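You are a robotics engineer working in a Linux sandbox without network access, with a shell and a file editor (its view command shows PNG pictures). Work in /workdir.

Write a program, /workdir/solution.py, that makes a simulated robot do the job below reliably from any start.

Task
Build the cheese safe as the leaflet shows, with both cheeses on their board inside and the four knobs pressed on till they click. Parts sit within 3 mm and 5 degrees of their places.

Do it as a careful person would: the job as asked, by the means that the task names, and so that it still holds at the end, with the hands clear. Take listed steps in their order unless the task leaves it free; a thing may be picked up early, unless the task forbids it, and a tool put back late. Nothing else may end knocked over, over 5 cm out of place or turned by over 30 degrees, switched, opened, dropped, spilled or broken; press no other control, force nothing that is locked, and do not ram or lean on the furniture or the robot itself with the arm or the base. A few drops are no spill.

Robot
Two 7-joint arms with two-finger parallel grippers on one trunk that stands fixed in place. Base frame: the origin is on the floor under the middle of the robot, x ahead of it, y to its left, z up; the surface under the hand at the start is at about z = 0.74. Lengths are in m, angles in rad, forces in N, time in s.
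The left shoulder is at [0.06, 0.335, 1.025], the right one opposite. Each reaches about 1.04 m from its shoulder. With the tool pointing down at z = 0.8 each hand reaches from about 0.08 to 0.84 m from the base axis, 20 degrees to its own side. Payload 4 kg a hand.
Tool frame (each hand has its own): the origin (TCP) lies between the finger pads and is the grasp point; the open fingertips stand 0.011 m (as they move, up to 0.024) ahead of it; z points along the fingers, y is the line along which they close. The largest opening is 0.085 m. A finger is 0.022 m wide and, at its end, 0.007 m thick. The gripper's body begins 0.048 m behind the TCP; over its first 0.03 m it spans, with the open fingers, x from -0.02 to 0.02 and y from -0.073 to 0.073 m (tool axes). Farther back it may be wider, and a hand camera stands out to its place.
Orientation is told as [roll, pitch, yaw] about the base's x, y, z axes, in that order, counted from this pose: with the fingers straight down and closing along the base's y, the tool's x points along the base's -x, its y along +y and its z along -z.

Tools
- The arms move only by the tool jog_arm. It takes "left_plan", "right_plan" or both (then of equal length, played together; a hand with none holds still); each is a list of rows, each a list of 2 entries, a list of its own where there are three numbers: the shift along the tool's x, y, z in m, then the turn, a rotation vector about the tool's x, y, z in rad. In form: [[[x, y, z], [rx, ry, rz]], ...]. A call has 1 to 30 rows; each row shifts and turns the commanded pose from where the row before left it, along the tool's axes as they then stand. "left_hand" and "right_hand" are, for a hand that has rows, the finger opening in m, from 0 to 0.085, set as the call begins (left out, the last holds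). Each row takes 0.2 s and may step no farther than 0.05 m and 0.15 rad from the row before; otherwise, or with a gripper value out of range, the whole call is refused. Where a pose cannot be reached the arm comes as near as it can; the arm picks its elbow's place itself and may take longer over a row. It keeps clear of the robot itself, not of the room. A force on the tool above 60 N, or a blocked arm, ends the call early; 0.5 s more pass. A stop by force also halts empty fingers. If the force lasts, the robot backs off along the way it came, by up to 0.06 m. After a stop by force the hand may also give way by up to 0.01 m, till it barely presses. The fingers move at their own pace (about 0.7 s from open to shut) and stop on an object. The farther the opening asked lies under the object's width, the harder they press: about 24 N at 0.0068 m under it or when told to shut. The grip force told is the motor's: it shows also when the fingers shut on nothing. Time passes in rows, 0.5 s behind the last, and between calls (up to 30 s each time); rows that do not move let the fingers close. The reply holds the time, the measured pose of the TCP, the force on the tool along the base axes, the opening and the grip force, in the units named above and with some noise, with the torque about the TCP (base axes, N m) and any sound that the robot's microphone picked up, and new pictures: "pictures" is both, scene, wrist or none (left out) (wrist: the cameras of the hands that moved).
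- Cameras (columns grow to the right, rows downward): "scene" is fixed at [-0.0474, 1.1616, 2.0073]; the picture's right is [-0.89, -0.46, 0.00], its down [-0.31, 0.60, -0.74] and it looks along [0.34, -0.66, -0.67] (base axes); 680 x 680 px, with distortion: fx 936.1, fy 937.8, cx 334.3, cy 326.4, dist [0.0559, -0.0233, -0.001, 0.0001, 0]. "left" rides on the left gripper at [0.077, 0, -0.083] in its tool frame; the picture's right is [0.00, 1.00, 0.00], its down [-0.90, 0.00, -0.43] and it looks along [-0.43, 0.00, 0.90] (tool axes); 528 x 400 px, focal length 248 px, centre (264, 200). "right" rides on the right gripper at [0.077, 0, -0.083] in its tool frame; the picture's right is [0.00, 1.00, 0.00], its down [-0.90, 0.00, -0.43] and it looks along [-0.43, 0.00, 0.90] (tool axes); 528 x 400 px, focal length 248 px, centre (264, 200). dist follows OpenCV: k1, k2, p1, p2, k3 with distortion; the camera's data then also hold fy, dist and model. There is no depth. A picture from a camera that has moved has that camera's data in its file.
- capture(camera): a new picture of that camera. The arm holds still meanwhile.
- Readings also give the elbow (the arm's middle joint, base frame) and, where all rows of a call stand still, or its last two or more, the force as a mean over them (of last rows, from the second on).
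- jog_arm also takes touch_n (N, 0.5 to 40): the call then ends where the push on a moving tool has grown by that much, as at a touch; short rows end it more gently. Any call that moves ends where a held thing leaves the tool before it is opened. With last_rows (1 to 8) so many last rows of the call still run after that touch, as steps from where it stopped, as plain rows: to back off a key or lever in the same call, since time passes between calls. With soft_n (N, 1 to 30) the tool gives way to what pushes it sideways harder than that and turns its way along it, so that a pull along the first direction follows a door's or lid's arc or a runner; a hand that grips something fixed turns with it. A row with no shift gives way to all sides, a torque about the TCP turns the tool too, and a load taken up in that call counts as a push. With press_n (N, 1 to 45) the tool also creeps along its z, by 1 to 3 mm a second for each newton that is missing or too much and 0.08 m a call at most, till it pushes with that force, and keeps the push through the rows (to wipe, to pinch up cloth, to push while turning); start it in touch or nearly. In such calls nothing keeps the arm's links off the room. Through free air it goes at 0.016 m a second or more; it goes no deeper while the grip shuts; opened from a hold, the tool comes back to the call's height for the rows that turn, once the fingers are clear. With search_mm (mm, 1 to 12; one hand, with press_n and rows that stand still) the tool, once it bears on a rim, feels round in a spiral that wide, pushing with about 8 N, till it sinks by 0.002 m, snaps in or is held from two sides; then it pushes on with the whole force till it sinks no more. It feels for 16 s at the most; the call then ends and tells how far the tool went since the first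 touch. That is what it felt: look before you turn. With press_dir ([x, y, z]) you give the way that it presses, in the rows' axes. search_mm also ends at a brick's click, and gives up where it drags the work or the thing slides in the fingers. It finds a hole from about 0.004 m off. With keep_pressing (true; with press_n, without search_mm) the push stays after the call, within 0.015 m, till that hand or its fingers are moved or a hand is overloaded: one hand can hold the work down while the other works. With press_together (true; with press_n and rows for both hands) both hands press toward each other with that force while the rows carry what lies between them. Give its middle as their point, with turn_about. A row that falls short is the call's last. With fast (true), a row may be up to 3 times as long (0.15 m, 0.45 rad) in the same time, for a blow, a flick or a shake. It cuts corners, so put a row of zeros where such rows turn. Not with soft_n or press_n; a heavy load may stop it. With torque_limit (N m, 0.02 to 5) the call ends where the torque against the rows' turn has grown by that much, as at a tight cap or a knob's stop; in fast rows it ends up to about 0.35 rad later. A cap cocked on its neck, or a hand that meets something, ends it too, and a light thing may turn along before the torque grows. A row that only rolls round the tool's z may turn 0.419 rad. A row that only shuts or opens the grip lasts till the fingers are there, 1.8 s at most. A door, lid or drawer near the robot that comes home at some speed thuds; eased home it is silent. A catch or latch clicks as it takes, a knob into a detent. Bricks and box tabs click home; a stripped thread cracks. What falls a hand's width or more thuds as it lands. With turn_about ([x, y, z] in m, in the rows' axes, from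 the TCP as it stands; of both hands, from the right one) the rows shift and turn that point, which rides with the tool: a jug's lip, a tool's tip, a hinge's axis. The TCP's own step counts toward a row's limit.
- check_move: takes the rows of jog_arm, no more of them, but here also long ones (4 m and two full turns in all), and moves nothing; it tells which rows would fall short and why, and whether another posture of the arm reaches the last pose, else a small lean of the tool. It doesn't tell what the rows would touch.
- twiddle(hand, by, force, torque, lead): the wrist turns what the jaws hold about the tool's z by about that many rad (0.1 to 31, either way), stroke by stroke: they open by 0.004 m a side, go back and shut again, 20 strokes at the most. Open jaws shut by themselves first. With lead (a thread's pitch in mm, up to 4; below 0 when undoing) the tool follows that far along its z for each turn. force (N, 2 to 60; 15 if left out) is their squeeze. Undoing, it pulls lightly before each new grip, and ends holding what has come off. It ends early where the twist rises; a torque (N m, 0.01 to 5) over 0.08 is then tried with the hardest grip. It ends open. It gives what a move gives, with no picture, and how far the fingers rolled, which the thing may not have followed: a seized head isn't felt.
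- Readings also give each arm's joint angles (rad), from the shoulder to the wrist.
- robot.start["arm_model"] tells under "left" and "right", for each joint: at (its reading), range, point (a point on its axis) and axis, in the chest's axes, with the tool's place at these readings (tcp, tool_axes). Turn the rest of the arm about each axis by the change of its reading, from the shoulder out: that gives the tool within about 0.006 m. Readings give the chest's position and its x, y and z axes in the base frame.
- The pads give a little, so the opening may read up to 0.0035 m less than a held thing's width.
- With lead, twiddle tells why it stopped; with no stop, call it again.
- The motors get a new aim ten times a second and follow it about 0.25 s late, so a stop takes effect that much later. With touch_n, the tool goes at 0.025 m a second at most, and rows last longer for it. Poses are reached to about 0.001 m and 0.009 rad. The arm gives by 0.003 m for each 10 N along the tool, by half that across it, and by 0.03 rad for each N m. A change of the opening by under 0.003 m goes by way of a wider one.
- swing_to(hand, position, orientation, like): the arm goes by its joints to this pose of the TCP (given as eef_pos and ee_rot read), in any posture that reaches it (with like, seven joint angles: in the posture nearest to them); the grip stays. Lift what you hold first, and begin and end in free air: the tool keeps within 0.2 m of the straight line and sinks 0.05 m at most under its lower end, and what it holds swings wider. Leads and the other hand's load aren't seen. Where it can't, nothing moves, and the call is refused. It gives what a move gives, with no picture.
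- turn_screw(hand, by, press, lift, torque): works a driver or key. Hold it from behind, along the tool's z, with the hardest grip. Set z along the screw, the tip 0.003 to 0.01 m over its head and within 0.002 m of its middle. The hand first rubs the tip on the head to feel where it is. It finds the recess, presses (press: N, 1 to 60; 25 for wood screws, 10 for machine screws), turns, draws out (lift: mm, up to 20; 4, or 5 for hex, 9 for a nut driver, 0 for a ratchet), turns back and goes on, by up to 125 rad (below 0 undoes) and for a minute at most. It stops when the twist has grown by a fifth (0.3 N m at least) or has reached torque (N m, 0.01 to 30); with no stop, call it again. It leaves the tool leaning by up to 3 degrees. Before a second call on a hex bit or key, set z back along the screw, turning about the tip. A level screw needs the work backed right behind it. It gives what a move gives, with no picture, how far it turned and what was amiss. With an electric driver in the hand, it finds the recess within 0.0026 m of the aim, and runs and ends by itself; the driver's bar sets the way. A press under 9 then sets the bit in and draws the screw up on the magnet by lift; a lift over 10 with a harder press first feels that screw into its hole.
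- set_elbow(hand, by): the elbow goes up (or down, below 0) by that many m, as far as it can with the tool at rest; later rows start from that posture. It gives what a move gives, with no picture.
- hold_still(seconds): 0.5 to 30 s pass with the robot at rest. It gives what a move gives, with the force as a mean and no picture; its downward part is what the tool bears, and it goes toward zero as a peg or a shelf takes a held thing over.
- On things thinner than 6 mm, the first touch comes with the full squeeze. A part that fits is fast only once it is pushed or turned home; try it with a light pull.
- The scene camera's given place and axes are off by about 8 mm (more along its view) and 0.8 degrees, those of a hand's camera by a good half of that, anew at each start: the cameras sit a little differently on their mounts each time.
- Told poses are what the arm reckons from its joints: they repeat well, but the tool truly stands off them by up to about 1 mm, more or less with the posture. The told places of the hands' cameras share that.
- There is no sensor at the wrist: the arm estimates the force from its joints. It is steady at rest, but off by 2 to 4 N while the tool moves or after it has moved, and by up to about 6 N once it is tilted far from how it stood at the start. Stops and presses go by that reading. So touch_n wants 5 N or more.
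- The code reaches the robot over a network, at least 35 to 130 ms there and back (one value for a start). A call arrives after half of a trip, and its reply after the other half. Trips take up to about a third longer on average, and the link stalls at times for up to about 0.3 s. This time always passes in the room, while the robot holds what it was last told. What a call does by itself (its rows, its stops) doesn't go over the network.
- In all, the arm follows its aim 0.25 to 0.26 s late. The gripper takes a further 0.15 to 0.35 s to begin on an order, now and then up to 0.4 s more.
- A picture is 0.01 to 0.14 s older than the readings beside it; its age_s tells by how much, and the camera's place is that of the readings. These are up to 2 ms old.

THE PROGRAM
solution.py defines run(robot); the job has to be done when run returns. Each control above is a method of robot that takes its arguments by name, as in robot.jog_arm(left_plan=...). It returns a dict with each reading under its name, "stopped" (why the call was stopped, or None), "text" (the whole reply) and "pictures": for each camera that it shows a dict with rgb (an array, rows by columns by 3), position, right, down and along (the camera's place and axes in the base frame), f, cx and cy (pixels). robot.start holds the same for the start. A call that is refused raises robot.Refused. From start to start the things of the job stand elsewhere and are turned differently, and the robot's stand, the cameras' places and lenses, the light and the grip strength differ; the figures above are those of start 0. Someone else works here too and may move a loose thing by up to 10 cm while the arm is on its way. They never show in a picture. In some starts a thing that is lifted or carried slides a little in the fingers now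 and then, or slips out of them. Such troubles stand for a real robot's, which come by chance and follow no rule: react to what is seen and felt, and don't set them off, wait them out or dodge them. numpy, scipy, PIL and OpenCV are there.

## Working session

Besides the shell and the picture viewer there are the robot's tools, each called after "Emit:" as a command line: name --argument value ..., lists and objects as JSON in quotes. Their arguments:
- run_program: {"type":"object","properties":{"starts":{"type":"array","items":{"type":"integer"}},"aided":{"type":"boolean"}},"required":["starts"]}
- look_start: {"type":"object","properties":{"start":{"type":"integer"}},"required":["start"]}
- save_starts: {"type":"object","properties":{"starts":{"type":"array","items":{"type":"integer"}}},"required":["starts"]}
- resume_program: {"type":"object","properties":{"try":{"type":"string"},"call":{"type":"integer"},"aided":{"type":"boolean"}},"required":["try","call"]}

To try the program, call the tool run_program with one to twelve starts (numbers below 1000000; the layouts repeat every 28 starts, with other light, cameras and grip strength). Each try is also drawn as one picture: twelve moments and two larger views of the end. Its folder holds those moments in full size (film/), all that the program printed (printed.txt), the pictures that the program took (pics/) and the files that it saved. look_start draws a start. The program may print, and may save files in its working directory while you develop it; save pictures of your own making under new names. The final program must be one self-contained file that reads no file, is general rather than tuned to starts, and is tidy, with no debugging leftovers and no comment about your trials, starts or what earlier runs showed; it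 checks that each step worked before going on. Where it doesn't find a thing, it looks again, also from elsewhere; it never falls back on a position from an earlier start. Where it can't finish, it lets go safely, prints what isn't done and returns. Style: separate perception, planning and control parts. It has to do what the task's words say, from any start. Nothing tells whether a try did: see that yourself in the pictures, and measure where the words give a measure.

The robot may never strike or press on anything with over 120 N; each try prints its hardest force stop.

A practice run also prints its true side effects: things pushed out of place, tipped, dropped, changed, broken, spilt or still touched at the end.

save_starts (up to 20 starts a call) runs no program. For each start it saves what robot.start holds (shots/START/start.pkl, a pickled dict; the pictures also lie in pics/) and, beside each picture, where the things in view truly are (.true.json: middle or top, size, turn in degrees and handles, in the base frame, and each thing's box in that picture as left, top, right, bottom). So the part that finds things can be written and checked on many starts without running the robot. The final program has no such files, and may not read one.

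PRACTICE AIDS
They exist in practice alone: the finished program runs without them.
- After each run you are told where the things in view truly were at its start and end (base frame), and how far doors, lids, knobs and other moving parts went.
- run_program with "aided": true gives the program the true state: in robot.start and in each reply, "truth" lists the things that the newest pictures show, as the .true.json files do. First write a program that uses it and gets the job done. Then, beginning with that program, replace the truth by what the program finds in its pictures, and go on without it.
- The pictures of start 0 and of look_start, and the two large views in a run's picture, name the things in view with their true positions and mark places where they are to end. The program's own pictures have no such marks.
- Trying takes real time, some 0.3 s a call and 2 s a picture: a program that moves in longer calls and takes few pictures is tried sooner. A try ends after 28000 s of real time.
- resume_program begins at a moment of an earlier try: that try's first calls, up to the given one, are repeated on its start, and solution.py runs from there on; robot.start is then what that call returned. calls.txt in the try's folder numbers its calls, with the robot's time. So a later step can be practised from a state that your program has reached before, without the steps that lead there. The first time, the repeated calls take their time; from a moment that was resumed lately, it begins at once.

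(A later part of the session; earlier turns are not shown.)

```bash
cd /workdir; ls; ls dev dev/src; wc -l dev/src/*; cat dev/build.sh
```

```text
dev
pics
runs
shots
solution.py
start0
dev:
a.png
b.png
build.sh
c2.py
cal0.pkl
colours.py
exp
fitdev.py
ins.sh
layouts.png
layouts.py
lib.py
m1.py
m2.py
m3.py
m4.py
m5.py
p1.py
plot_layouts.py
reach.py
sf.py
sheet0.png
sheet12.png
sheet18.png
sheet24.png
sheet6.png
src
t1.py
t2.py
t3.py
t4.py
trace.py
util.py
v1_dev.py
x.py

dev/src:
00_head.py
10_geometry.py
20_shapes.py
30_perception.py
40_linkage.py
45_planner.py
50_control.py
60_job.py
   29 dev/src/00_head.py
  118 dev/src/10_geometry.py
  206 dev/src/20_shapes.py
  458 dev/src/30_perception.py
   82 dev/src/40_linkage.py
  288 dev/src/45_planner.py
   86 dev/src/50_control.py
  401 dev/src/60_job.py
 1668 total
#!/bin/bash
# build.sh            -> dev build with tracing;  build.sh RUN UPTO -> dev build that replays;  build.sh final
cd /workdir
cat dev/src/*.py > solution.py
if [ "$1" != final ]; then
  if [ -n "$1" ]; then echo "_RESUME = ('$1', $2)" >> solution.py; else echo "_RESUME = ()" >> solution.py; fi
  cat dev/trace.py >> solution.py
fi
python -c "import ast;ast.parse(open('solution.py').read())" && wc -l solution.py
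```

```bash
cd /workdir; cat dev/src/00_head.py dev/src/10_geometry.py dev/src/20_shapes.py
```

```text
"""Builds the cheese safe in the leaflet's order: board, cheeses, posts, short and long panels, roof, knobs.

The file has five parts: the geometry of the things, perception (hand cameras only), planning
(grasps and paths), control (arm motions) and the job itself. Lengths are in m, angles in rad,
and a pose is a 4 x 4 matrix. A thing's frame has its origin under its middle and z pointing up.
"""
import itertools
import re
from dataclasses import dataclass
from functools import cached_property, lru_cache
from typing import NamedTuple

import cv2
import numpy as np
from scipy import ndimage
from scipy.optimize import least_squares
from scipy.spatial.transform import Rotation

MM = 1e-3
DEG = np.pi / 180
X, Y, Z = np.eye(3)


class Mishap(Exception):
    """A step didn't go as planned; stray is the thing, if any, that has to be searched for."""

    def __init__(self, text, stray=None):
        super().__init__(text)
        self.stray = stray


# ======================================================================================
# Geometry
# ======================================================================================

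def turn(vector):
    """The rotation matrix of a rotation vector."""
    return cv2.Rodrigues(np.asarray(vector, float))[0]


def turn_vector(matrix):
    return Rotation.from_matrix(matrix).as_rotvec()


def pose(position=(0, 0, 0), rotation=np.eye(3)):
    result = np.eye(4)
    result[:3, :3], result[:3, 3] = rotation, position
    return result


def upright(x=0.0, y=0.0, z=0.0, yaw=0.0):
    return pose((x, y, z), turn(yaw * Z))


def hand_pose(position, heading, pitch=0.0):
    """The tool pointing down, its camera on the side of the heading and its fingers leaning that way by pitch."""
    return pose(position, turn(heading * Z) @ turn(-pitch * Y) @ np.diag([1.0, -1, -1]))


def twist(six):
    """The pose given by a shift and a rotation vector."""
    return pose(six[:3], turn(six[3:]))


def inverse(frame):
    return np.linalg.inv(frame)


def apply(frame, points):
    return np.asarray(points) @ frame[:3, :3].T + frame[:3, 3]


def shifted(frame, shift):
    return pose(frame[:3, 3] + shift, frame[:3, :3])


def turned(frame, vector, pivot):
    """The frame turned by a rotation vector about a point, both given in the outer frame."""
    rotation = turn(vector)
    return pose(pivot + rotation @ (frame[:3, 3] - pivot), rotation @ frame[:3, :3])


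def between(a, b, share):
    """The pose that share of the way from a to b."""
    rotation = a[:3, :3] @ turn(share * turn_vector(a[:3, :3].T @ b[:3, :3]))
    return pose(a[:3, 3] + share * (b[:3, 3] - a[:3, 3]), rotation)


def gap(a, b):
    """Distance and angle between two poses."""
    return np.linalg.norm(a[:3, 3] - b[:3, 3]), np.linalg.norm(turn_vector(a[:3, :3].T @ b[:3, :3]))


def stepped(path, length, angle):
    """The poses along a path after its first, no farther apart than that length and angle."""
    steps = []
    for a, b in zip(path, path[1:]):
        count = int(np.ceil(max(np.divide(gap(a, b), (length, angle))) + 1e-9))
        steps += [between(a, b, (index + 1) / count) for index in range(count)]
    return steps


def yaw_of(frame):
    return np.arctan2(frame[1, 0] - frame[0, 1], frame[0, 0] + frame[1, 1])


def tilt_of(frame):
    return np.arccos(np.clip(frame[2, 2], -1, 1))


def wrapped(angle):
    return (angle + np.pi) % (2 * np.pi) - np.pi


def unit(vectors):
    return vectors / np.maximum(np.linalg.norm(vectors, axis=-1, keepdims=True), 1e-12)


def box_corners(box):
    return np.array(list(itertools.product(*box.T)))


def box_points(boxes, step):
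    """Points spread over the faces of the boxes, which are rows of their lowest and highest corner."""
    clouds = [np.empty((0, 3))]
    for low, high in boxes:
        ticks = [np.linspace(a, b, int(np.ceil((b - a) / step)) + 1) for a, b in zip(low, high)]
        grid = np.stack(np.meshgrid(*ticks), -1).reshape(-1, 3)
        clouds.append(grid[(np.isclose(grid, low) | np.isclose(grid, high)).any(axis=1)])
    return np.vstack(clouds)


def box_distance(boxes, points, most=0.05):
    """Distance of the nearest point to the nearest box, up to that much; below zero when it is inside."""
    near = (points > boxes[:, 0].min(axis=0) - most) & (points < boxes[:, 1].max(axis=0) + most)
    points = points[near.all(axis=1), None]
    outside = np.maximum(boxes[:, 0] - points, points - boxes[:, 1])
    return (np.linalg.norm(np.maximum(outside, 0), axis=2) + np.minimum(outside.max(axis=2), 0)).min(initial=most)


def blocked(boxes, points, eye, grow):
    """Which points are hidden from the eye by the boxes, grown by a margin."""
    rays = (eye - points)[:, None]
    rays = np.where(np.abs(rays) < 1e-9, 1e-9, rays)
    low, high = (boxes[:, 0] - grow - points[:, None]) / rays, (boxes[:, 1] + grow - points[:, None]) / rays
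    enter, leave = np.minimum(low, high).max(axis=2), np.maximum(low, high).min(axis=2)
    return ((enter < leave) & (leave > 0) & (enter < 0.9)).any(axis=1)


# ======================================================================================
# The things (their measures are in mm)
# ======================================================================================

def span(x, y, z):
    """A box as rows of its lowest and highest corner; a single number stands for a centred width."""
    return np.array([(-side / 2, side / 2) if np.isscalar(side) else sorted(side) for side in (x, y, z)]).T


def rectangle(length, width, x=0.0, y=0.0):
    return np.array([(-1, -1), (1, -1), (1, 1), (-1, 1)]) * (length / 2, width / 2) + (x, y)


def line(start, end):
    """Samples along an edge, as rows of point and direction."""
    start, end = np.asarray(start, float), np.asarray(end, float)
    length = np.linalg.norm(end - start)
    count = int(np.clip(round(length / 5), 3, 20))
    inset = min(1.5 / length, 0.25)
    share = inset + (1 - 2 * inset) * (np.arange(count) + 0.5) / count
    return np.c_[start + share[:, None] * (end - start), np.tile((end - start) / length, (count, 1))]


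def loop(corners):
    return np.vstack([line(a, b) for a, b in zip(corners, np.roll(corners, -1, axis=0))])


def level(polygon, z):
    return loop(np.c_[polygon, np.full(len(polygon), z)])


def prism(polygon, bottom, top):
    uprights = [line((*corner, bottom), (*corner, top)) for corner in polygon]
    return np.vstack([level(polygon, bottom), level(polygon, top), *uprights])


def ring(x, y, z, radius, count=16):
    angle = np.arange(count) * 2 * np.pi / count
    cos, sin = np.cos(angle), np.sin(angle)
    return np.c_[x + radius * cos, y + radius * sin, np.full(count, z), -sin, cos, np.zeros(count)]


def arc(r, z, width, height, start, end):
    """Profile rows (r, z, outward normal) along an ellipse; the angles are those of the normal, in degrees."""
    angle = np.arange(start, end + 0.1, 1.5) * DEG
    cos, sin = np.cos(angle), np.sin(angle)
    scale = np.maximum(np.hypot(width * cos, height * sin), 1e-9)
    return np.c_[r + width ** 2 * cos / scale, z + height ** 2 * sin / scale, cos, sin]


def wall(r, bottom, top):
    return np.array([(r, z, 1, 0) for z in np.arange(bottom + 1, top - 0.5, 1.0)])


class Shape:
    """How a thing is built: boxes of a material each, sharp edges, and a turned part with its profile."""

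    def __init__(self, solids=(), edges=(), lathe=None, symmetry=2, skin=None):
        self.squares, self.symmetry = len(solids), symmetry
        self.profile, self.hoops = np.empty((0, 4)), np.empty((0, 3))
        if lathe:
            r, z = np.vstack(lathe[1:]).T[:2]
            solids = [*solids, (lathe[0], span(2 * r.max(), 2 * r.max(), (z.min(), z.max())))]
            self.profile = np.vstack(lathe[1:]) * (MM, MM, 1, 1)
            self.hoops = np.vstack([ring(0, 0, *at, 12)[:, :3] for at in zip(z[::15], r[::15])]) * MM
        self.materials = [material for material, _ in solids]
        self.boxes = np.array([box for _, box in solids]) * MM
        self.edges = np.vstack([np.empty((0, 6)), *edges]) * (MM, MM, MM, 1, 1, 1)
        self.skin = np.vstack([box_points(self.boxes[:self.squares], 11 * MM), self.hoops]) if skin is None else skin * MM
        self.centre = (self.boxes[:, 0].min(axis=0) + self.boxes[:, 1].max(axis=0)) / 2
        self.size = self.boxes[:, 1].max(axis=0) - self.boxes[:, 0].min(axis=0)

    def outline(self, eye):
        """The edge samples that the thing itself doesn't hide from the point eye."""
        edges, rim = self.edges, self.rim(eye)
        return np.vstack([edges[~blocked(self.boxes, edges[:, :3], eye, -0.2 * MM)],
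                          rim[~blocked(self.boxes[:self.squares], rim[:, :3], eye, -0.2 * MM)]])

    def rim(self, eye):
        """Samples along the line where the turned part meets its background, about 2 mm apart."""
        r, z, out, up = self.profile.T
        cosine = (r * out + up * (z - eye[2])) / (out * max(np.hypot(*eye[:2]), 0.1 * np.abs(eye[2])) + 1e-12)
        grazed = np.abs(cosine) < 1
        spread = np.arccos(cosine[grazed])
        angle = np.arctan2(eye[1], eye[0]) + np.r_[spread, -spread]
        r, z, out, up = np.tile(self.profile[grazed], (2, 1)).T
        points = np.c_[r * np.cos(angle), r * np.sin(angle), z]
        rays = eye - points
        directions = unit(np.cross(np.c_[out * np.cos(angle), out * np.sin(angle), up], rays))
        share = (self.profile[:, 1] - z[:, None]) / (rays[:, 2:] + 1e-9)
        passing = np.linalg.norm(points[:, None, :2] + share[..., None] * rays[:, None, :2], axis=2)
        samples = np.c_[points, directions][~(passing < self.profile[:, 0] - 0.3 * MM).any(axis=1)]
        return samples[np.unique(np.round(samples[:, :3] / (2 * MM)), axis=0, return_index=True)[1]]


def post_shape():
    """A square post with a tenon below, a dowel on top and grooves in its +x and +y faces."""
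    half, slot, floor = 10.9, 3.7, 5.0
    section = [(-half, -half), (half, -half), (half, -slot), (floor, -slot), (floor, slot), (half, slot),
               (half, half), (slot, half), (slot, floor), (-slot, floor), (-slot, half), (-half, half)]
    uprights = [line((*corner, 16), (*corner, 106)) for corner in section if half in np.abs(corner)]
    shoulders = [line((*corner, 16), (*corner * inward, 16))
                 for corner in rectangle(2 * half, 2 * half) for inward in ((0.6, 1), (1, 0.6))]
    return Shape([("green", span(2 * half, 2 * half, (16, 106))), (None, span(13, 13, (0, 16)))],
                 [level(section, 106), prism(rectangle(13, 13), 0, 16), *uprights, *shoulders],
                 (None, wall(4.4, 106, 124), arc(2.4, 124, 2, 3, 0, 90)), symmetry=1)


def panel_shape(length):
    """A wooden frame round a gauze."""
    window = rectangle(length - 24, 64, 0, 44)
    return Shape([("light", span(length, 6, (76, 88))), (None, span(length, 6, (0, 76)))],
                 [prism(rectangle(length, 6), 0, 88), *[loop(np.insert(window, 1, y, axis=1)) for y in (-3, 3)]])


def leaflet_shape():
    """A sheet that leans back along x; it is found by where its white foot meets the table."""
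    slope = np.array([np.cos(60 * DEG), 0, np.sin(60 * DEG)])
    sheet = [up * slope + side * Y for up, side in rectangle(297, 420, 148.5)]
    skin = [up * slope + side * Y for up in np.linspace(0, 297, 21) for side in np.linspace(-210, 210, 29)]
    return Shape([("white", span((0, 12), 420, (-1, 0))), ("table", span((-12, 0), 420, (-1, 0)))], [loop(sheet)],
                 symmetry=1, skin=np.array(skin))


CORNERS = rectangle(160, 112)
POST_HOLES = (-75, -25, 25, 75)
PANEL_SLOTS = {-60: 100, -20: 100, 20: 148, 60: 148}
BASE_TOP, RACK_FLOOR, TENON, POST_TOP, PLATE = 29, 8, 16, 106, 9

BASE = Shape([("dark", span(206, 158, (0, BASE_TOP)))],
             [prism(rectangle(206, 158), 0, BASE_TOP), *[level(rectangle(15, 15, *at), BASE_TOP) for at in CORNERS]])
BOARD = Shape([("light", span(124, 72, (0, 8))), (None, span(14, 44, (8, 36)))], [prism(rectangle(124, 72), 0, 8)])
CHEESE = Shape(lathe=("white", arc(18.4, 14.8, 3.9, 14.8, -90, 90)), symmetry=0)
POST = post_shape()
PANELS = {length: panel_shape(length) for length in (100, 148)}
ROOF = Shape([("green", span(200, 150, (0, PLATE)))],
             [prism(rectangle(200, 150), 0, PLATE), *[ring(*at, PLATE, 5.25) for at in CORNERS]],
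             ("dark", arc(13.4, PLATE, 0.01, 0.01, -90, 0), arc(8, 34.5, 7.9, 7, -45, 0), arc(8, 34.5, 7.9, 7.5, 0, 90)))
KNOB = Shape(lathe=("dark", arc(9.3, 0, 0.01, 0.01, -90, 0), wall(9.3, 0, 12),
                    arc(0, 18.7, 11.4, 8, -45, 0), arc(0, 18.7, 11.4, 7.3, 0, 90)), symmetry=0)
POST_RACK = Shape([("grey", span(200, 48, (0, 24)))],
                  [prism(rectangle(200, 48), 0, 24), *[level(rectangle(15, 15, x), 24) for x in POST_HOLES]])
PANEL_RACK = Shape([("grey", span(174, 150, (0, 24)))], [prism(rectangle(174, 150), 0, 24)], symmetry=1)
LEAFLET = leaflet_shape()

FINGERTIP, FINGER_LINK = 24 * MM, 57 * MM


def fingertip(opening):
    """How far the fingertips stand ahead of the TCP."""
    return FINGERTIP - FINGER_LINK + np.sqrt(FINGER_LINK ** 2 - (opening / 2 - 6.4 * MM) ** 2)


def finger_boxes(opening):
    """The fingers, their links and the palm, in the tool frame."""
    half, tip = opening / 2 / MM, fingertip(opening) / MM
    finger = [(22, (half, half + 8), (tip - 38, tip)), (15, (half, half + 12), (tip - 38, tip - 8)),
              (16, (half, half + 17), (tip - 46, tip - 36))]
    for share in (0, 0.2, 0.4):
        y, z = half + 8 - share * (half - 5), tip - 46 - share * (tip + 30)
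        finger += [(36, (y - 5, y + 6), (z - 7, z + 5)), (18, (y, y + 22 + 55 * share), (z - 7, z + 3))]
    fingers = [span(x, np.multiply(y, side), z) for x, y, z in finger for side in (-1, 1)]
    return np.array([*fingers, span(44, 80, (-78, -55))]) * MM


@lru_cache(maxsize=64)
def hand_boxes(opening):
    """All the room that a hand takes up, with its camera and wrist."""
    body = [span(40, 146, (-78, -48)), span((-56, 45), 146, (-140, -78)), span((40, 100), 44, (-125, -66)),
            span(110, 110, (-370, -140))]
    return np.vstack([finger_boxes(opening), np.array(body) * MM])


@dataclass(eq=False)
class Thing:
    name: str
    shape: Shape
    pose: np.ndarray
    holder: "Thing" = None

    @property
    def centre(self):
        return apply(self.pose, self.shape.centre)

    @property
    def skin(self):
        return apply(self.pose, self.shape.skin)

    def moved(self, change):
        return Thing(self.name, self.shape, change @ self.pose)


def kit(height):
    """The things of the job as they rest at first, in groups that stand together, each round the z axis."""
    def single(name, shape):
        return [Thing(name, shape, upright(z=height))]

    posts, panels = single("post rack", POST_RACK), single("panel rack", PANEL_RACK)
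    foot = height + RACK_FLOOR * MM
    posts += [Thing("post", POST, upright(x * MM, 0, foot), posts[0]) for x in POST_HOLES]
    panels += [Thing("short panel" if length == 100 else "long panel", PANELS[length], upright(0, y * MM, foot), panels[0])
               for y, length in PANEL_SLOTS.items()]
    return [single("base", BASE), single("roof", ROOF), panels, single("board", BOARD), posts, single("leaflet", LEAFLET),
            *[single("cheese", CHEESE) for _ in range(2)], *[single("knob", KNOB) for _ in range(4)]]
```

```bash
cd /workdir; cat dev/src/30_perception.py
```

```text
# ======================================================================================
# Perception
# ======================================================================================

# Each material as soft ranges of hue (degrees), saturation and value, with the table's colour as the standard.
TABLE_COLOUR = np.array([1.0, 0.85, 0.42])
MATERIALS = {
    "table": ((37, 40, 55, 60), (0.2, 0.3, 1, 2), (0.2, 0.35, 9, 10)),
    "dark": ((-60, -40, 26, 34), (0.03, 0.1, 1, 2), (0.03, 0.08, 0.65, 0.95)),
    "light": ((18, 24, 38, 41), (0.15, 0.25, 1, 2), (0.45, 0.7, 9, 10)),
    "grey": ((15, 22, 38, 41), (0.1, 0.2, 1, 2), (0.1, 0.25, 0.85, 1.1)),
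    "green": ((50, 60, 180, 200), (0.05, 0.12, 1, 2), (0.03, 0.1, 9, 10)),
    "white": ((-99, -98, 70, 110), (-2, -1, 0.18, 0.3), (0.45, 0.7, 9, 10)),
}

# How far a thing may be from where it is thought to be: shifts, then turns, along a frame's axes.
ON_TABLE = np.array([6 * MM, 6 * MM, 0.5 * MM, 3e-3, 3e-3, 5 * DEG])
UNMOVED = np.array([1.5 * MM, 1.5 * MM, 0.5 * MM, 3e-3, 3e-3, 0.5 * DEG])
SEATED = np.array([0.7 * MM, 0.7 * MM, 0.5 * MM, 6e-3, 6e-3, 2 * DEG])
ASKEW = np.array([3 * MM, 3 * MM, 3 * MM, 0.04, 0.04, 4 * DEG])
ROUGHLY = np.array([9 * MM, 9 * MM, 7 * MM, 4e-3, 4e-3, 3 * DEG])
HELD = np.array([1 * MM, 0.7 * MM, 0.7 * MM, 5e-3, 8e-3, 5e-3])
ROLLED = np.array([1 * MM, 0.7 * MM, 1 * MM, 0.06, 0.02, 5e-3])
SLID = np.array([4 * MM, 0.7 * MM, 5 * MM, 8e-3, 0.1, 5e-3])
MOUNT = np.array([5 * MM, 5 * MM, 9 * MM, 9e-3, 9e-3, 9e-3])
FOUND = 0.4


def sample(image, pixels):
    """The image at a two-dimensional array of pixel places."""
    return cv2.remap(image, pixels.astype(np.float32), None, cv2.INTER_LINEAR, borderMode=cv2.BORDER_REPLICATE)


class Camera:
    """What is learnt of a hand camera: how it sits off its told place, and its colour cast."""

    def __init__(self):
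        self.mount = np.eye(4)
        self.balance = None

    def balance_on(self, rgb):
        red, green, blue = colours = rgb[::4, ::4].reshape(-1, 3).T
        yellow = (blue < 0.62 * green) & (red < 1.32 * green) & (red > 0.95 * green) & (green > 50)
        if not yellow.any():
            raise Mishap("the table isn't in sight")
        self.balance = (TABLE_COLOUR / np.median(colours[:, yellow], axis=1)).astype(np.float32)


class View:
    """A picture of a hand camera, with the place it was taken from and the fingers that stand in it."""

    def __init__(self, picture, camera, tool, opening):
        self.rgb = picture["rgb"].astype(np.float32)
        self.camera, self.tool, self.hand = camera, tool, finger_boxes(opening)
        axes = np.array([picture["right"], picture["down"], picture["along"]]).T
        self.told = pose(picture["position"], turn(turn_vector(axes)))
        self.focal, self.middle = picture["f"], np.array([picture["cx"], picture["cy"]]) - 0.5
        self.size = np.array(self.rgb.shape[1::-1])
        if camera.balance is None:
            camera.balance_on(self.rgb)

    @property
    def pose(self):
        return self.told @ self.camera.mount

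    @property
    def eye(self):
        return self.pose[:3, 3]

    def project(self, points):
        local = apply(inverse(self.pose), points)
        return local[..., :2] / np.maximum(local[..., 2:], MM) * self.focal + self.middle

    def rays(self, pixels):
        return np.insert((pixels - self.middle) / self.focal, 2, 1, axis=-1) @ self.pose[:3, :3].T

    def framed(self, pixels):
        return ((pixels > 2) & (pixels < self.size - 3)).all(axis=-1)

    def shows(self, points, things=()):
        """Which points lie in the picture with neither the hand nor one of the things before them."""
        seen = self.framed(self.project(points))
        for frame, boxes, grow in [(self.tool, self.hand, MM)] + [(t.pose, t.shape.boxes, -0.2 * MM) for t in things]:
            into = inverse(frame)
            seen[seen] = ~blocked(boxes, apply(into, points[seen]), apply(into, self.eye), grow)
        return seen

    def open_pixels(self, things):
        """1 where the picture is taken up neither by the hand nor by one of the things."""
        pixels = np.stack(np.meshgrid(*[np.arange(3, side - 3, 6) for side in self.size]), -1)
        seen = self.shows(self.eye + self.rays(pixels).reshape(-1, 3) * 0.2).reshape(pixels.shape[:2])
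        mask = cv2.resize(seen.astype(np.float32), tuple(self.size))
        for thing in things:
            ahead = thing.skin[(thing.skin - self.eye) @ self.pose[:3, 2] > 0.02]
            if len(ahead):
                cv2.fillConvexPoly(mask, cv2.convexHull(self.project(ahead).round().astype(np.int32)), 0)
        return cv2.erode(mask, np.ones((5, 5)))

    @cached_property
    def materials(self):
        """For each material, how much each pixel looks like it."""
        balanced = cv2.GaussianBlur(self.rgb, (0, 0), 0.7) * self.camera.balance
        hue, saturation, value = cv2.split(cv2.cvtColor(balanced, cv2.COLOR_RGB2HSV))
        channels = (np.where(hue > 280, hue - 360, hue), saturation, value)
        return {name: np.prod([np.interp(channel, limits, (0, 1, 1, 0)) for channel, limits in zip(channels, ranges)],
                              axis=0).astype(np.float32) for name, ranges in MATERIALS.items()}


class Chart:
    """The materials that some views show in level planes over a rectangle, leaving out the known things."""

    CELL = 3 * MM

    def __init__(self, views, low, high, known=()):
        self.views = [(view, view.open_pixels(known)) for view in views]
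        self.grid = np.stack(np.meshgrid(*[np.arange(a, b, self.CELL) for a, b in zip(low, high)]), -1)

    def layer(self, material, z):
        total, weight = 0, 0.3
        for view, open_pixels in self.views:
            pixels = view.project(np.insert(self.grid, 2, z, axis=-1))
            seen = view.framed(pixels) * sample(open_pixels, pixels)
            total, weight = total + seen * sample(view.materials[material], pixels), weight + seen
        return (total / weight).astype(np.float32)

    def table(self, z):
        """The outline of the table top, as a rectangle."""
        yellow = cv2.morphologyEx((self.layer("table", z) > 0.5).astype(np.uint8), cv2.MORPH_OPEN, np.ones((3, 3)))
        labels = ndimage.label(yellow)[0]
        sizes = np.bincount(labels.ravel(), yellow.ravel())
        return cv2.boxPoints(cv2.minAreaRect(self.grid[sizes[labels] > 0.25 * sizes.max()].astype(np.float32)))

    def stencils(self, things):
        """For each material and height: plus on the top faces of the things, minus on a band round them."""
        half = int(max(np.abs(thing.skin[:, :2]).max() for thing in things) / self.CELL) + 6
        faces = []
        for thing in things:
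            for index, (material, box) in enumerate(zip(thing.shape.materials, thing.shape.boxes)):
                square = index < thing.shape.squares
                points = apply(thing.pose, box_corners(box) if square else thing.shape.hoops)
                hull = cv2.convexHull(np.round((points[:, :2] / self.CELL + half) * 16).astype(np.int32))
                mask = cv2.fillConvexPoly(np.zeros((2 * half + 1, 2 * half + 1), np.uint8), hull, 1, shift=4)
                height = points[:, 2].max() - (0 if square else np.ptp(points[:, 2]) / 3)
                faces.append((material, round(height, 3), mask))
        stencils = {}
        for key in {face[:2] for face in faces if face[0]}:
            own = np.max([mask for *face, mask in faces if tuple(face) == key], axis=0)
            above = np.max([mask * (z > key[1]) for _, z, mask in faces], axis=0)
            inside, band = own > above, cv2.dilate(own, np.ones((9, 9))) > own
            if inside.any():
                stencils[key] = (inside / inside.sum() - band / band.sum()).astype(np.float32)
        return stencils

    def search(self, things, yaws):
        """The places that suit a group of things which stands round the z axis: (score, move), the best first."""
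        layers, scores = {}, []
        for yaw in yaws:
            stencils = self.stencils([thing.moved(upright(yaw=yaw)) for thing in things])
            layers.update({key: self.layer(*key) for key in stencils if key not in layers})
            scores.append(np.mean([cv2.filter2D(layers[key], -1, stencil, borderType=cv2.BORDER_CONSTANT)
                                   for key, stencil in stencils.items()], axis=0))
        best, which = np.max(scores, axis=0), np.argmax(scores, axis=0)
        peaks = map(tuple, np.argwhere((best == ndimage.maximum_filter(best, 9)) & (best > 0.15)))
        places = [(best[at], upright(*self.grid[at], 0, yaws[which[at]])) for at in peaks]
        return sorted(places, key=lambda place: -place[0])


class Edges:
    """The edges that a view should show of some things, and the picture's contrast across each sample of them."""

    STEP = 0.5

    def __init__(self, view, things, others, reach):
        self.view = view
        rows = [np.empty((0, 6))]
        for thing in things:
            local = thing.shape.outline(apply(inverse(thing.pose), view.eye))
            points = apply(thing.pose, local[:, :3])
            seen = view.shows(points, [other for other in (*things, *others) if other is not thing])
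            rows.append(np.c_[points, local[:, 3:] @ thing.pose[:3, :3].T][seen])
        self.points, directions = np.hsplit(np.vstack(rows), 2)
        pixels = view.project(self.points)
        along = unit(view.project(self.points + 1e-4 * directions) - pixels)
        across = along[:, ::-1] * (-1, 1)
        self.slopes = np.stack([np.sum((view.project(self.points + 1e-5 * axis) - pixels) * across, axis=1) / 1e-5
                                for axis in (X, Y, Z)], axis=1)
        self.offsets = np.arange(-np.ceil(reach) - 1, np.ceil(reach) + 1.1, self.STEP)
        self.contrast = np.zeros((len(pixels), len(self.offsets)))
        if len(pixels):
            lines = pixels[:, None] + self.offsets[:, None] * across[:, None]
            colours = sum(sample(view.rgb, lines + shift * along[:, None]) for shift in (-1.5, -0.5, 0.5, 1.5)) / 4
            change = ndimage.gaussian_filter1d(colours, 1.2, axis=1, order=1) / self.STEP
            self.contrast = np.linalg.norm(change, axis=2) * view.framed(lines)
        self.crests = np.zeros_like(self.contrast)
        left, middle, right = self.contrast[:, :-2], self.contrast[:, 1:-1], self.contrast[:, 2:]
        self.crests[:, 1:-1] = ((middle >= left) & (middle > right)) * middle ** 2 / (middle ** 2 + 8 ** 2)

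    def jacobian(self, frame):
        """How the samples move across their edges, in pixels, as the things shift and turn along a frame's axes."""
        return np.c_[self.slopes @ frame[:3, :3], np.cross(self.points - frame[:3, 3], self.slopes) @ frame[:3, :3]]

    def nearest(self, expected, width):
        """For each sample the offset of the best edge near the expected offset, and how far it is trusted."""
        trust = self.crests * np.exp(-0.5 * ((self.offsets - expected[:, None]) / width) ** 2)
        rows, index = np.arange(len(trust)), np.clip(trust.argmax(axis=1), 1, len(self.offsets) - 2)
        left, middle, right = (self.contrast[rows, index + step] for step in (-1, 0, 1))
        fine = np.clip(0.5 * (left - right) / np.minimum(left - 2 * middle + right, -1e-9), -1, 1)
        return self.offsets[index] + self.STEP * fine, trust[rows, index]


def best_step(edges, jacobians, slack):
    """The step on a grid over the loosest directions that lays the most samples on edges."""
    pixels = 2 * slack * np.sqrt(np.mean(np.vstack(jacobians) ** 2, axis=0))
    counts = np.clip(np.round(pixels / 1.5), 0, 8).astype(int)
    counts[np.argsort(pixels)[:2]] = 0
    while np.prod(2 * counts + 1) > 6000:
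        counts[np.argmin(np.where(counts > 0, pixels / np.maximum(counts, 1), np.inf))] -= 1
    grid = np.array(list(itertools.product(*[np.arange(-n, n + 1) / max(n, 1) for n in counts])))
    blur = max(np.max(pixels / np.maximum(counts, 1) * (counts > 0)) / 2, 0.75)
    score = 0
    for edge, jacobian in zip(edges, jacobians):
        near = np.exp(-0.5 * ((edge.offsets[:, None] - edge.offsets) / blur) ** 2)
        chance = np.minimum(edge.crests @ near, 1)
        chance[:, [0, -1]] = 0
        index = np.round((jacobian @ (2 * slack * grid).T - edge.offsets[0]) / edge.STEP).astype(int)
        score = score + np.take_along_axis(chance, np.clip(index, 0, len(edge.offsets) - 1), axis=1).sum(axis=0)
    return 2 * slack * grid[np.argmax(score * (1 - 0.03 * np.sum(grid ** 2, axis=1)))]


def settle_on_edges(edges, jacobians, slack, drift, widths):
    """The step that lays the samples on their edges, by least squares; drift is how far things have come already."""
    step, weight = np.zeros(len(slack)), min(1, 25 * len(slack) / sum(len(edge.points) for edge in edges))
    for width in widths:
        normal, pull = np.diag(slack ** -2.0), -drift / slack ** 2
        for edge, jacobian in zip(edges, jacobians):
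            offsets, trust = edge.nearest(jacobian @ step, width)
            trust = trust * weight
            normal, pull = normal + jacobian.T @ (trust[:, None] * jacobian), pull + jacobian.T @ (trust * offsets)
        step = np.linalg.solve(normal, pull)
    return step


@dataclass
class Fit:
    """How things have to move to lie on their edges, the share of samples that then do, and their number."""
    change: np.ndarray
    support: float
    samples: int

    @property
    def good(self):
        return self.samples >= 25 and self.support > FOUND

    @property
    def bad(self):
        return self.samples >= 25 and self.support <= FOUND


def fit(things, views, others, frame, slack):
    """Fits things, as one rigid group, to the edges in some views."""
    drift, change = np.zeros(6), np.eye(4)
    size = max(np.linalg.norm(thing.skin - frame[:3, 3], axis=1).max() for thing in things)
    for widths in (None, (2, 1.5, 1, 1), (1, 0.7, 0.7, 0.7)):
        moved, edges = [thing.moved(change) for thing in things], []
        for view in views:
            scale = view.focal / np.linalg.norm(things[0].centre - view.eye)
            reach = 4 if widths else min(2.5 * scale * (slack[:3].max() + size * slack[3:].max()) + 3, 60)
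            edges.append(Edges(view, moved, others, reach))
        samples = sum(len(edge.points) for edge in edges)
        if samples < 8:
            return Fit(np.eye(4), 0, samples)
        jacobians = [edge.jacobian(change @ frame) for edge in edges]
        step = settle_on_edges(edges, jacobians, slack, drift, widths) if widths else best_step(edges, jacobians, slack)
        drift, change = drift + step, change @ frame @ twist(step) @ inverse(frame)
    support = sum(edge.nearest(jacobian @ step, 0.8)[1].sum() for edge, jacobian in zip(edges, jacobians)) / samples
    return Fit(change, support, samples)


def calibrate(camera, views, groups):
    """Finds how a camera sits on its hand from groups of things seen from several sides; gives the groups' heights."""
    slack = np.r_[MOUNT, np.tile(ROUGHLY * (1, 1, 0.5, 1, 1, 1), len(groups))]
    frames = [group[0].pose for group in groups]
    camera.mount, sightings = np.eye(4), []
    for view, (index, group) in itertools.product(views, enumerate(groups)):
        found = fit(group, [view], sum(groups[:index] + groups[index + 1:], []), frames[index], ROUGHLY)
        if found.samples >= 60 and found.support > FOUND:
            sightings.append((view, index, inverse(view.told) @ found.change @ frames[index]))

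    def placed(drift):
        return twist(drift[:6]), [frame @ twist(step) for frame, step in zip(frames, drift[6:].reshape(-1, 6))]

    def misfit(drift):
        mount, poses = placed(drift)
        errors = [(view.told @ mount @ seen - poses[index])[:3] * (0.06, 0.06, 0, 1) for view, index, seen in sightings]
        return np.r_[np.ravel(errors) / MM, drift / slack]

    drift = least_squares(misfit, np.zeros(len(slack)), loss="soft_l1", x_scale=slack).x
    for widths in ((2, 2, 1.5, 1), (1, 0.7, 0.7)):
        camera.mount, poses = placed(drift)
        moved = [[thing.moved(now @ inverse(was)) for thing in group] for group, now, was in zip(groups, poses, frames)]
        edges, jacobians = [], []
        for view, index, _ in sightings:
            edges.append(Edges(view, moved[index], sum(moved[:index] + moved[index + 1:], []), 5))
            jacobian = np.zeros((len(edges[-1].points), len(groups) + 1, 6))
            jacobian[:, 0], jacobian[:, index + 1] = -edges[-1].jacobian(view.pose), edges[-1].jacobian(poses[index])
            jacobians.append(jacobian.reshape(-1, len(slack)))
        drift = drift + settle_on_edges(edges, jacobians, slack, drift, widths)
    camera.mount, poses = placed(drift)
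    return [poses[index][2, 3] for _, index, _ in sightings]


class Bench:
    """What is known of the table and of the things on it."""

    AREA = (0.25, -0.9), (1.15, 0.7)

    def __init__(self):
        self.height = 0.74
        self.outline = None
        self.things = []

    def named(self, *names):
        return [thing for thing in self.things if thing.name in names]

    def family(self, thing):
        """A thing and all that it carries."""
        return [thing] + [member for other in self.things if other.holder is thing for member in self.family(other)]

    def besides(self, *things):
        return [other for other in self.things if other not in things]

    def move(self, thing, change):
        for member in self.family(thing):
            member.pose = change @ member.pose

    def margin(self, point):
        """How far a point lies inside the table's outline."""
        return cv2.pointPolygonTest(self.outline, (float(point[0]), float(point[1])), True)

    def places(self, group, views, known, area=AREA):
        """Where the colours suggest that a group of things stands, as it now rests: (score, move), the best first."""
        leader = group[0]
        home = upright(*-leader.centre[:2])
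        turns = leader.shape.symmetry if len(group) == 1 and tilt_of(leader.pose) < 0.1 else 1
        yaws = np.arange(0, 360 / turns, 6) * DEG if turns else [0]
        places = Chart(views, *area, known).search([thing.moved(home) for thing in group], yaws)
        return [(score, move @ home) for score, move in places if self.margin(move[:2, 3]) > 0]

    def find(self, group, views, known, area=AREA):
        """The best fit of a group of things among the places that suit its colours."""
        places = self.places(group, views, known, area)[:5]
        best, merit = Fit(np.eye(4), 0, 0), 0
        for score, move in places:
            if score > max(merit, 0.6 * places[0][0]):
                moved = [thing.moved(move) for thing in group]
                slack = np.maximum(ON_TABLE, np.r_[moved[0].shape.size[:2] / 20, np.zeros(4)])
                found = fit(moved, views, known, upright(*moved[0].centre, yaw_of(moved[0].pose)), slack)
                if score * found.support > merit:
                    best, merit = Fit(found.change @ move, found.support, found.samples), score * found.support
        return best

    def face_grooves(self, post, views):
        """Turns a post's model by quarter turns till its grooves lie where the views show dark strips."""
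        strip = np.array([(11, 0, z) for z in range(30, 101, 10)] + [(8, 0, POST_TOP + 0.1)] * 3) * MM
        darkness = np.zeros(4)
        for quarter, view in itertools.product(range(4), views):
            frame = post.pose @ upright(yaw=quarter * np.pi / 2)
            points = apply(frame, strip[:, None] + np.outer((-7.2, 0, 7.2), Y) * MM)
            seen = view.shows(points.reshape(-1, 3), self.things).reshape(-1, 3).all(axis=1)
            pixels = view.project(points)
            left, middle, right = np.log(sample(view.rgb, pixels).sum(axis=2) + 20).T
            width = np.linalg.norm(pixels[:, 0] - pixels[:, 2], axis=1)
            darkness[quarter] += np.sum(seen * width * (np.clip(np.minimum(left, right) - middle, 0, 0.5) - 0.15))
        post.pose = post.pose @ upright(yaw=np.argmax(darkness + np.roll(darkness, -1)) * np.pi / 2)

    def discover(self, views):
        """Calibrates the cameras and finds all things in the views; tells which it can't find."""
        self.things, self.outline = [], Chart(views, *self.AREA).table(self.height)
        landmarks = []
        for group in kit(self.height)[:5]:
            for _, move in self.places(group, views, sum(landmarks, []))[:1]:
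                landmarks.append([thing.moved(move) for thing in group])
        own_views = {view.camera: [other for other in views if other.camera is view.camera] for view in views}
        self.height = np.median(sum([calibrate(camera, own, landmarks) for camera, own in own_views.items()], []))
        missing = []
        for group in kit(self.height):
            found = self.find(group, views, self.things)
            if found.support < FOUND:
                missing.append(group[0].name)
                continue
            self.things += group
            self.move(group[0], found.change)
        for post in self.named("post"):
            self.face_grooves(post, views)
        return missing

    def track(self, thing, views):
        """Refits a thing, with all that it carries, near where it is thought to be."""
        if thing.holder is None and tilt_of(thing.pose) < 0.1:
            self.move(thing, upright(*thing.pose[:2, 3], self.height, yaw_of(thing.pose)) @ inverse(thing.pose))
        group = self.family(thing)
        near, far = (fit(group, views, self.besides(*group), thing.pose, slack)
                     for slack in ((SEATED, ASKEW) if thing.holder else (UNMOVED, ON_TABLE)))
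        return self.accept(thing, near, far)

    def track_held(self, thing, view, pads):
        """Refits a thing that may have turned between the pads, or slid down."""
        firm = fit([thing], [view], [], pads, ROLLED if thing.shape is KNOB else HELD)
        sunk = pose(-7 * MM * Z)
        slid = fit([thing.moved(sunk)], [view], [], pads, SLID)
        return self.accept(thing, firm, Fit(slid.change @ sunk, slid.support, slid.samples))

    def accept(self, thing, likely, unlikely):
        """Moves a thing by the likely fit, unless the other one is clearly better; gives the chosen fit."""
        found = unlikely if unlikely.good and unlikely.support > likely.support + 0.1 else likely
        if found.good:
            self.move(thing, found.change)
        return found

    def track_guide(self, guide, drawn, view):
        """Refits a part that guides another, starting from its drawn place, if enough of it is in view."""
        change = drawn @ inverse(guide.pose)
        found = fit([guide.moved(change)], [view], self.besides(guide), drawn, SEATED)
        if found.good and found.samples >= 40:
            guide.pose = found.change @ drawn

    def relocate(self, thing, views, distance):
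        """Searches the views for a thing that has been moved by up to that distance; tells whether it is found."""
        group = self.family(thing)
        reach = distance + np.linalg.norm(thing.shape.size[:2]) / 2
        found = self.find(group, views, self.besides(*group), (thing.centre[:2] - reach, thing.centre[:2] + reach))
        if found.support > FOUND:
            self.move(thing, found.change)
        return found.support > FOUND

    def refind(self, thing, views, distance=0.13):
        """Searches the views for a thing that has been moved or has fallen; tells whether it is found."""
        if thing.holder:
            if not self.refind(thing.holder, views, distance):
                return False
            if self.track(thing, views).good:
                return True
        elif abs(thing.skin[:, 2].min() - self.height) < 3 * MM and self.track(thing, views).good:
            return True
        before = thing.pose
        self.move(thing, upright(*thing.pose[:2, 3], self.height, yaw_of(thing.pose)) @ inverse(before))
        if self.relocate(thing, views, distance):
            thing.holder = None
            return True
        self.move(thing, before @ inverse(thing.pose))
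        return False

    def review(self, views):
        """Brings all that stands on the table up to date; tells which things it can't find."""
        strays = [thing for thing in self.things if thing.holder is None and self.track(thing, views).bad]
        return [thing.name for thing in strays if not self.refind(thing, views, 0.5)]
```

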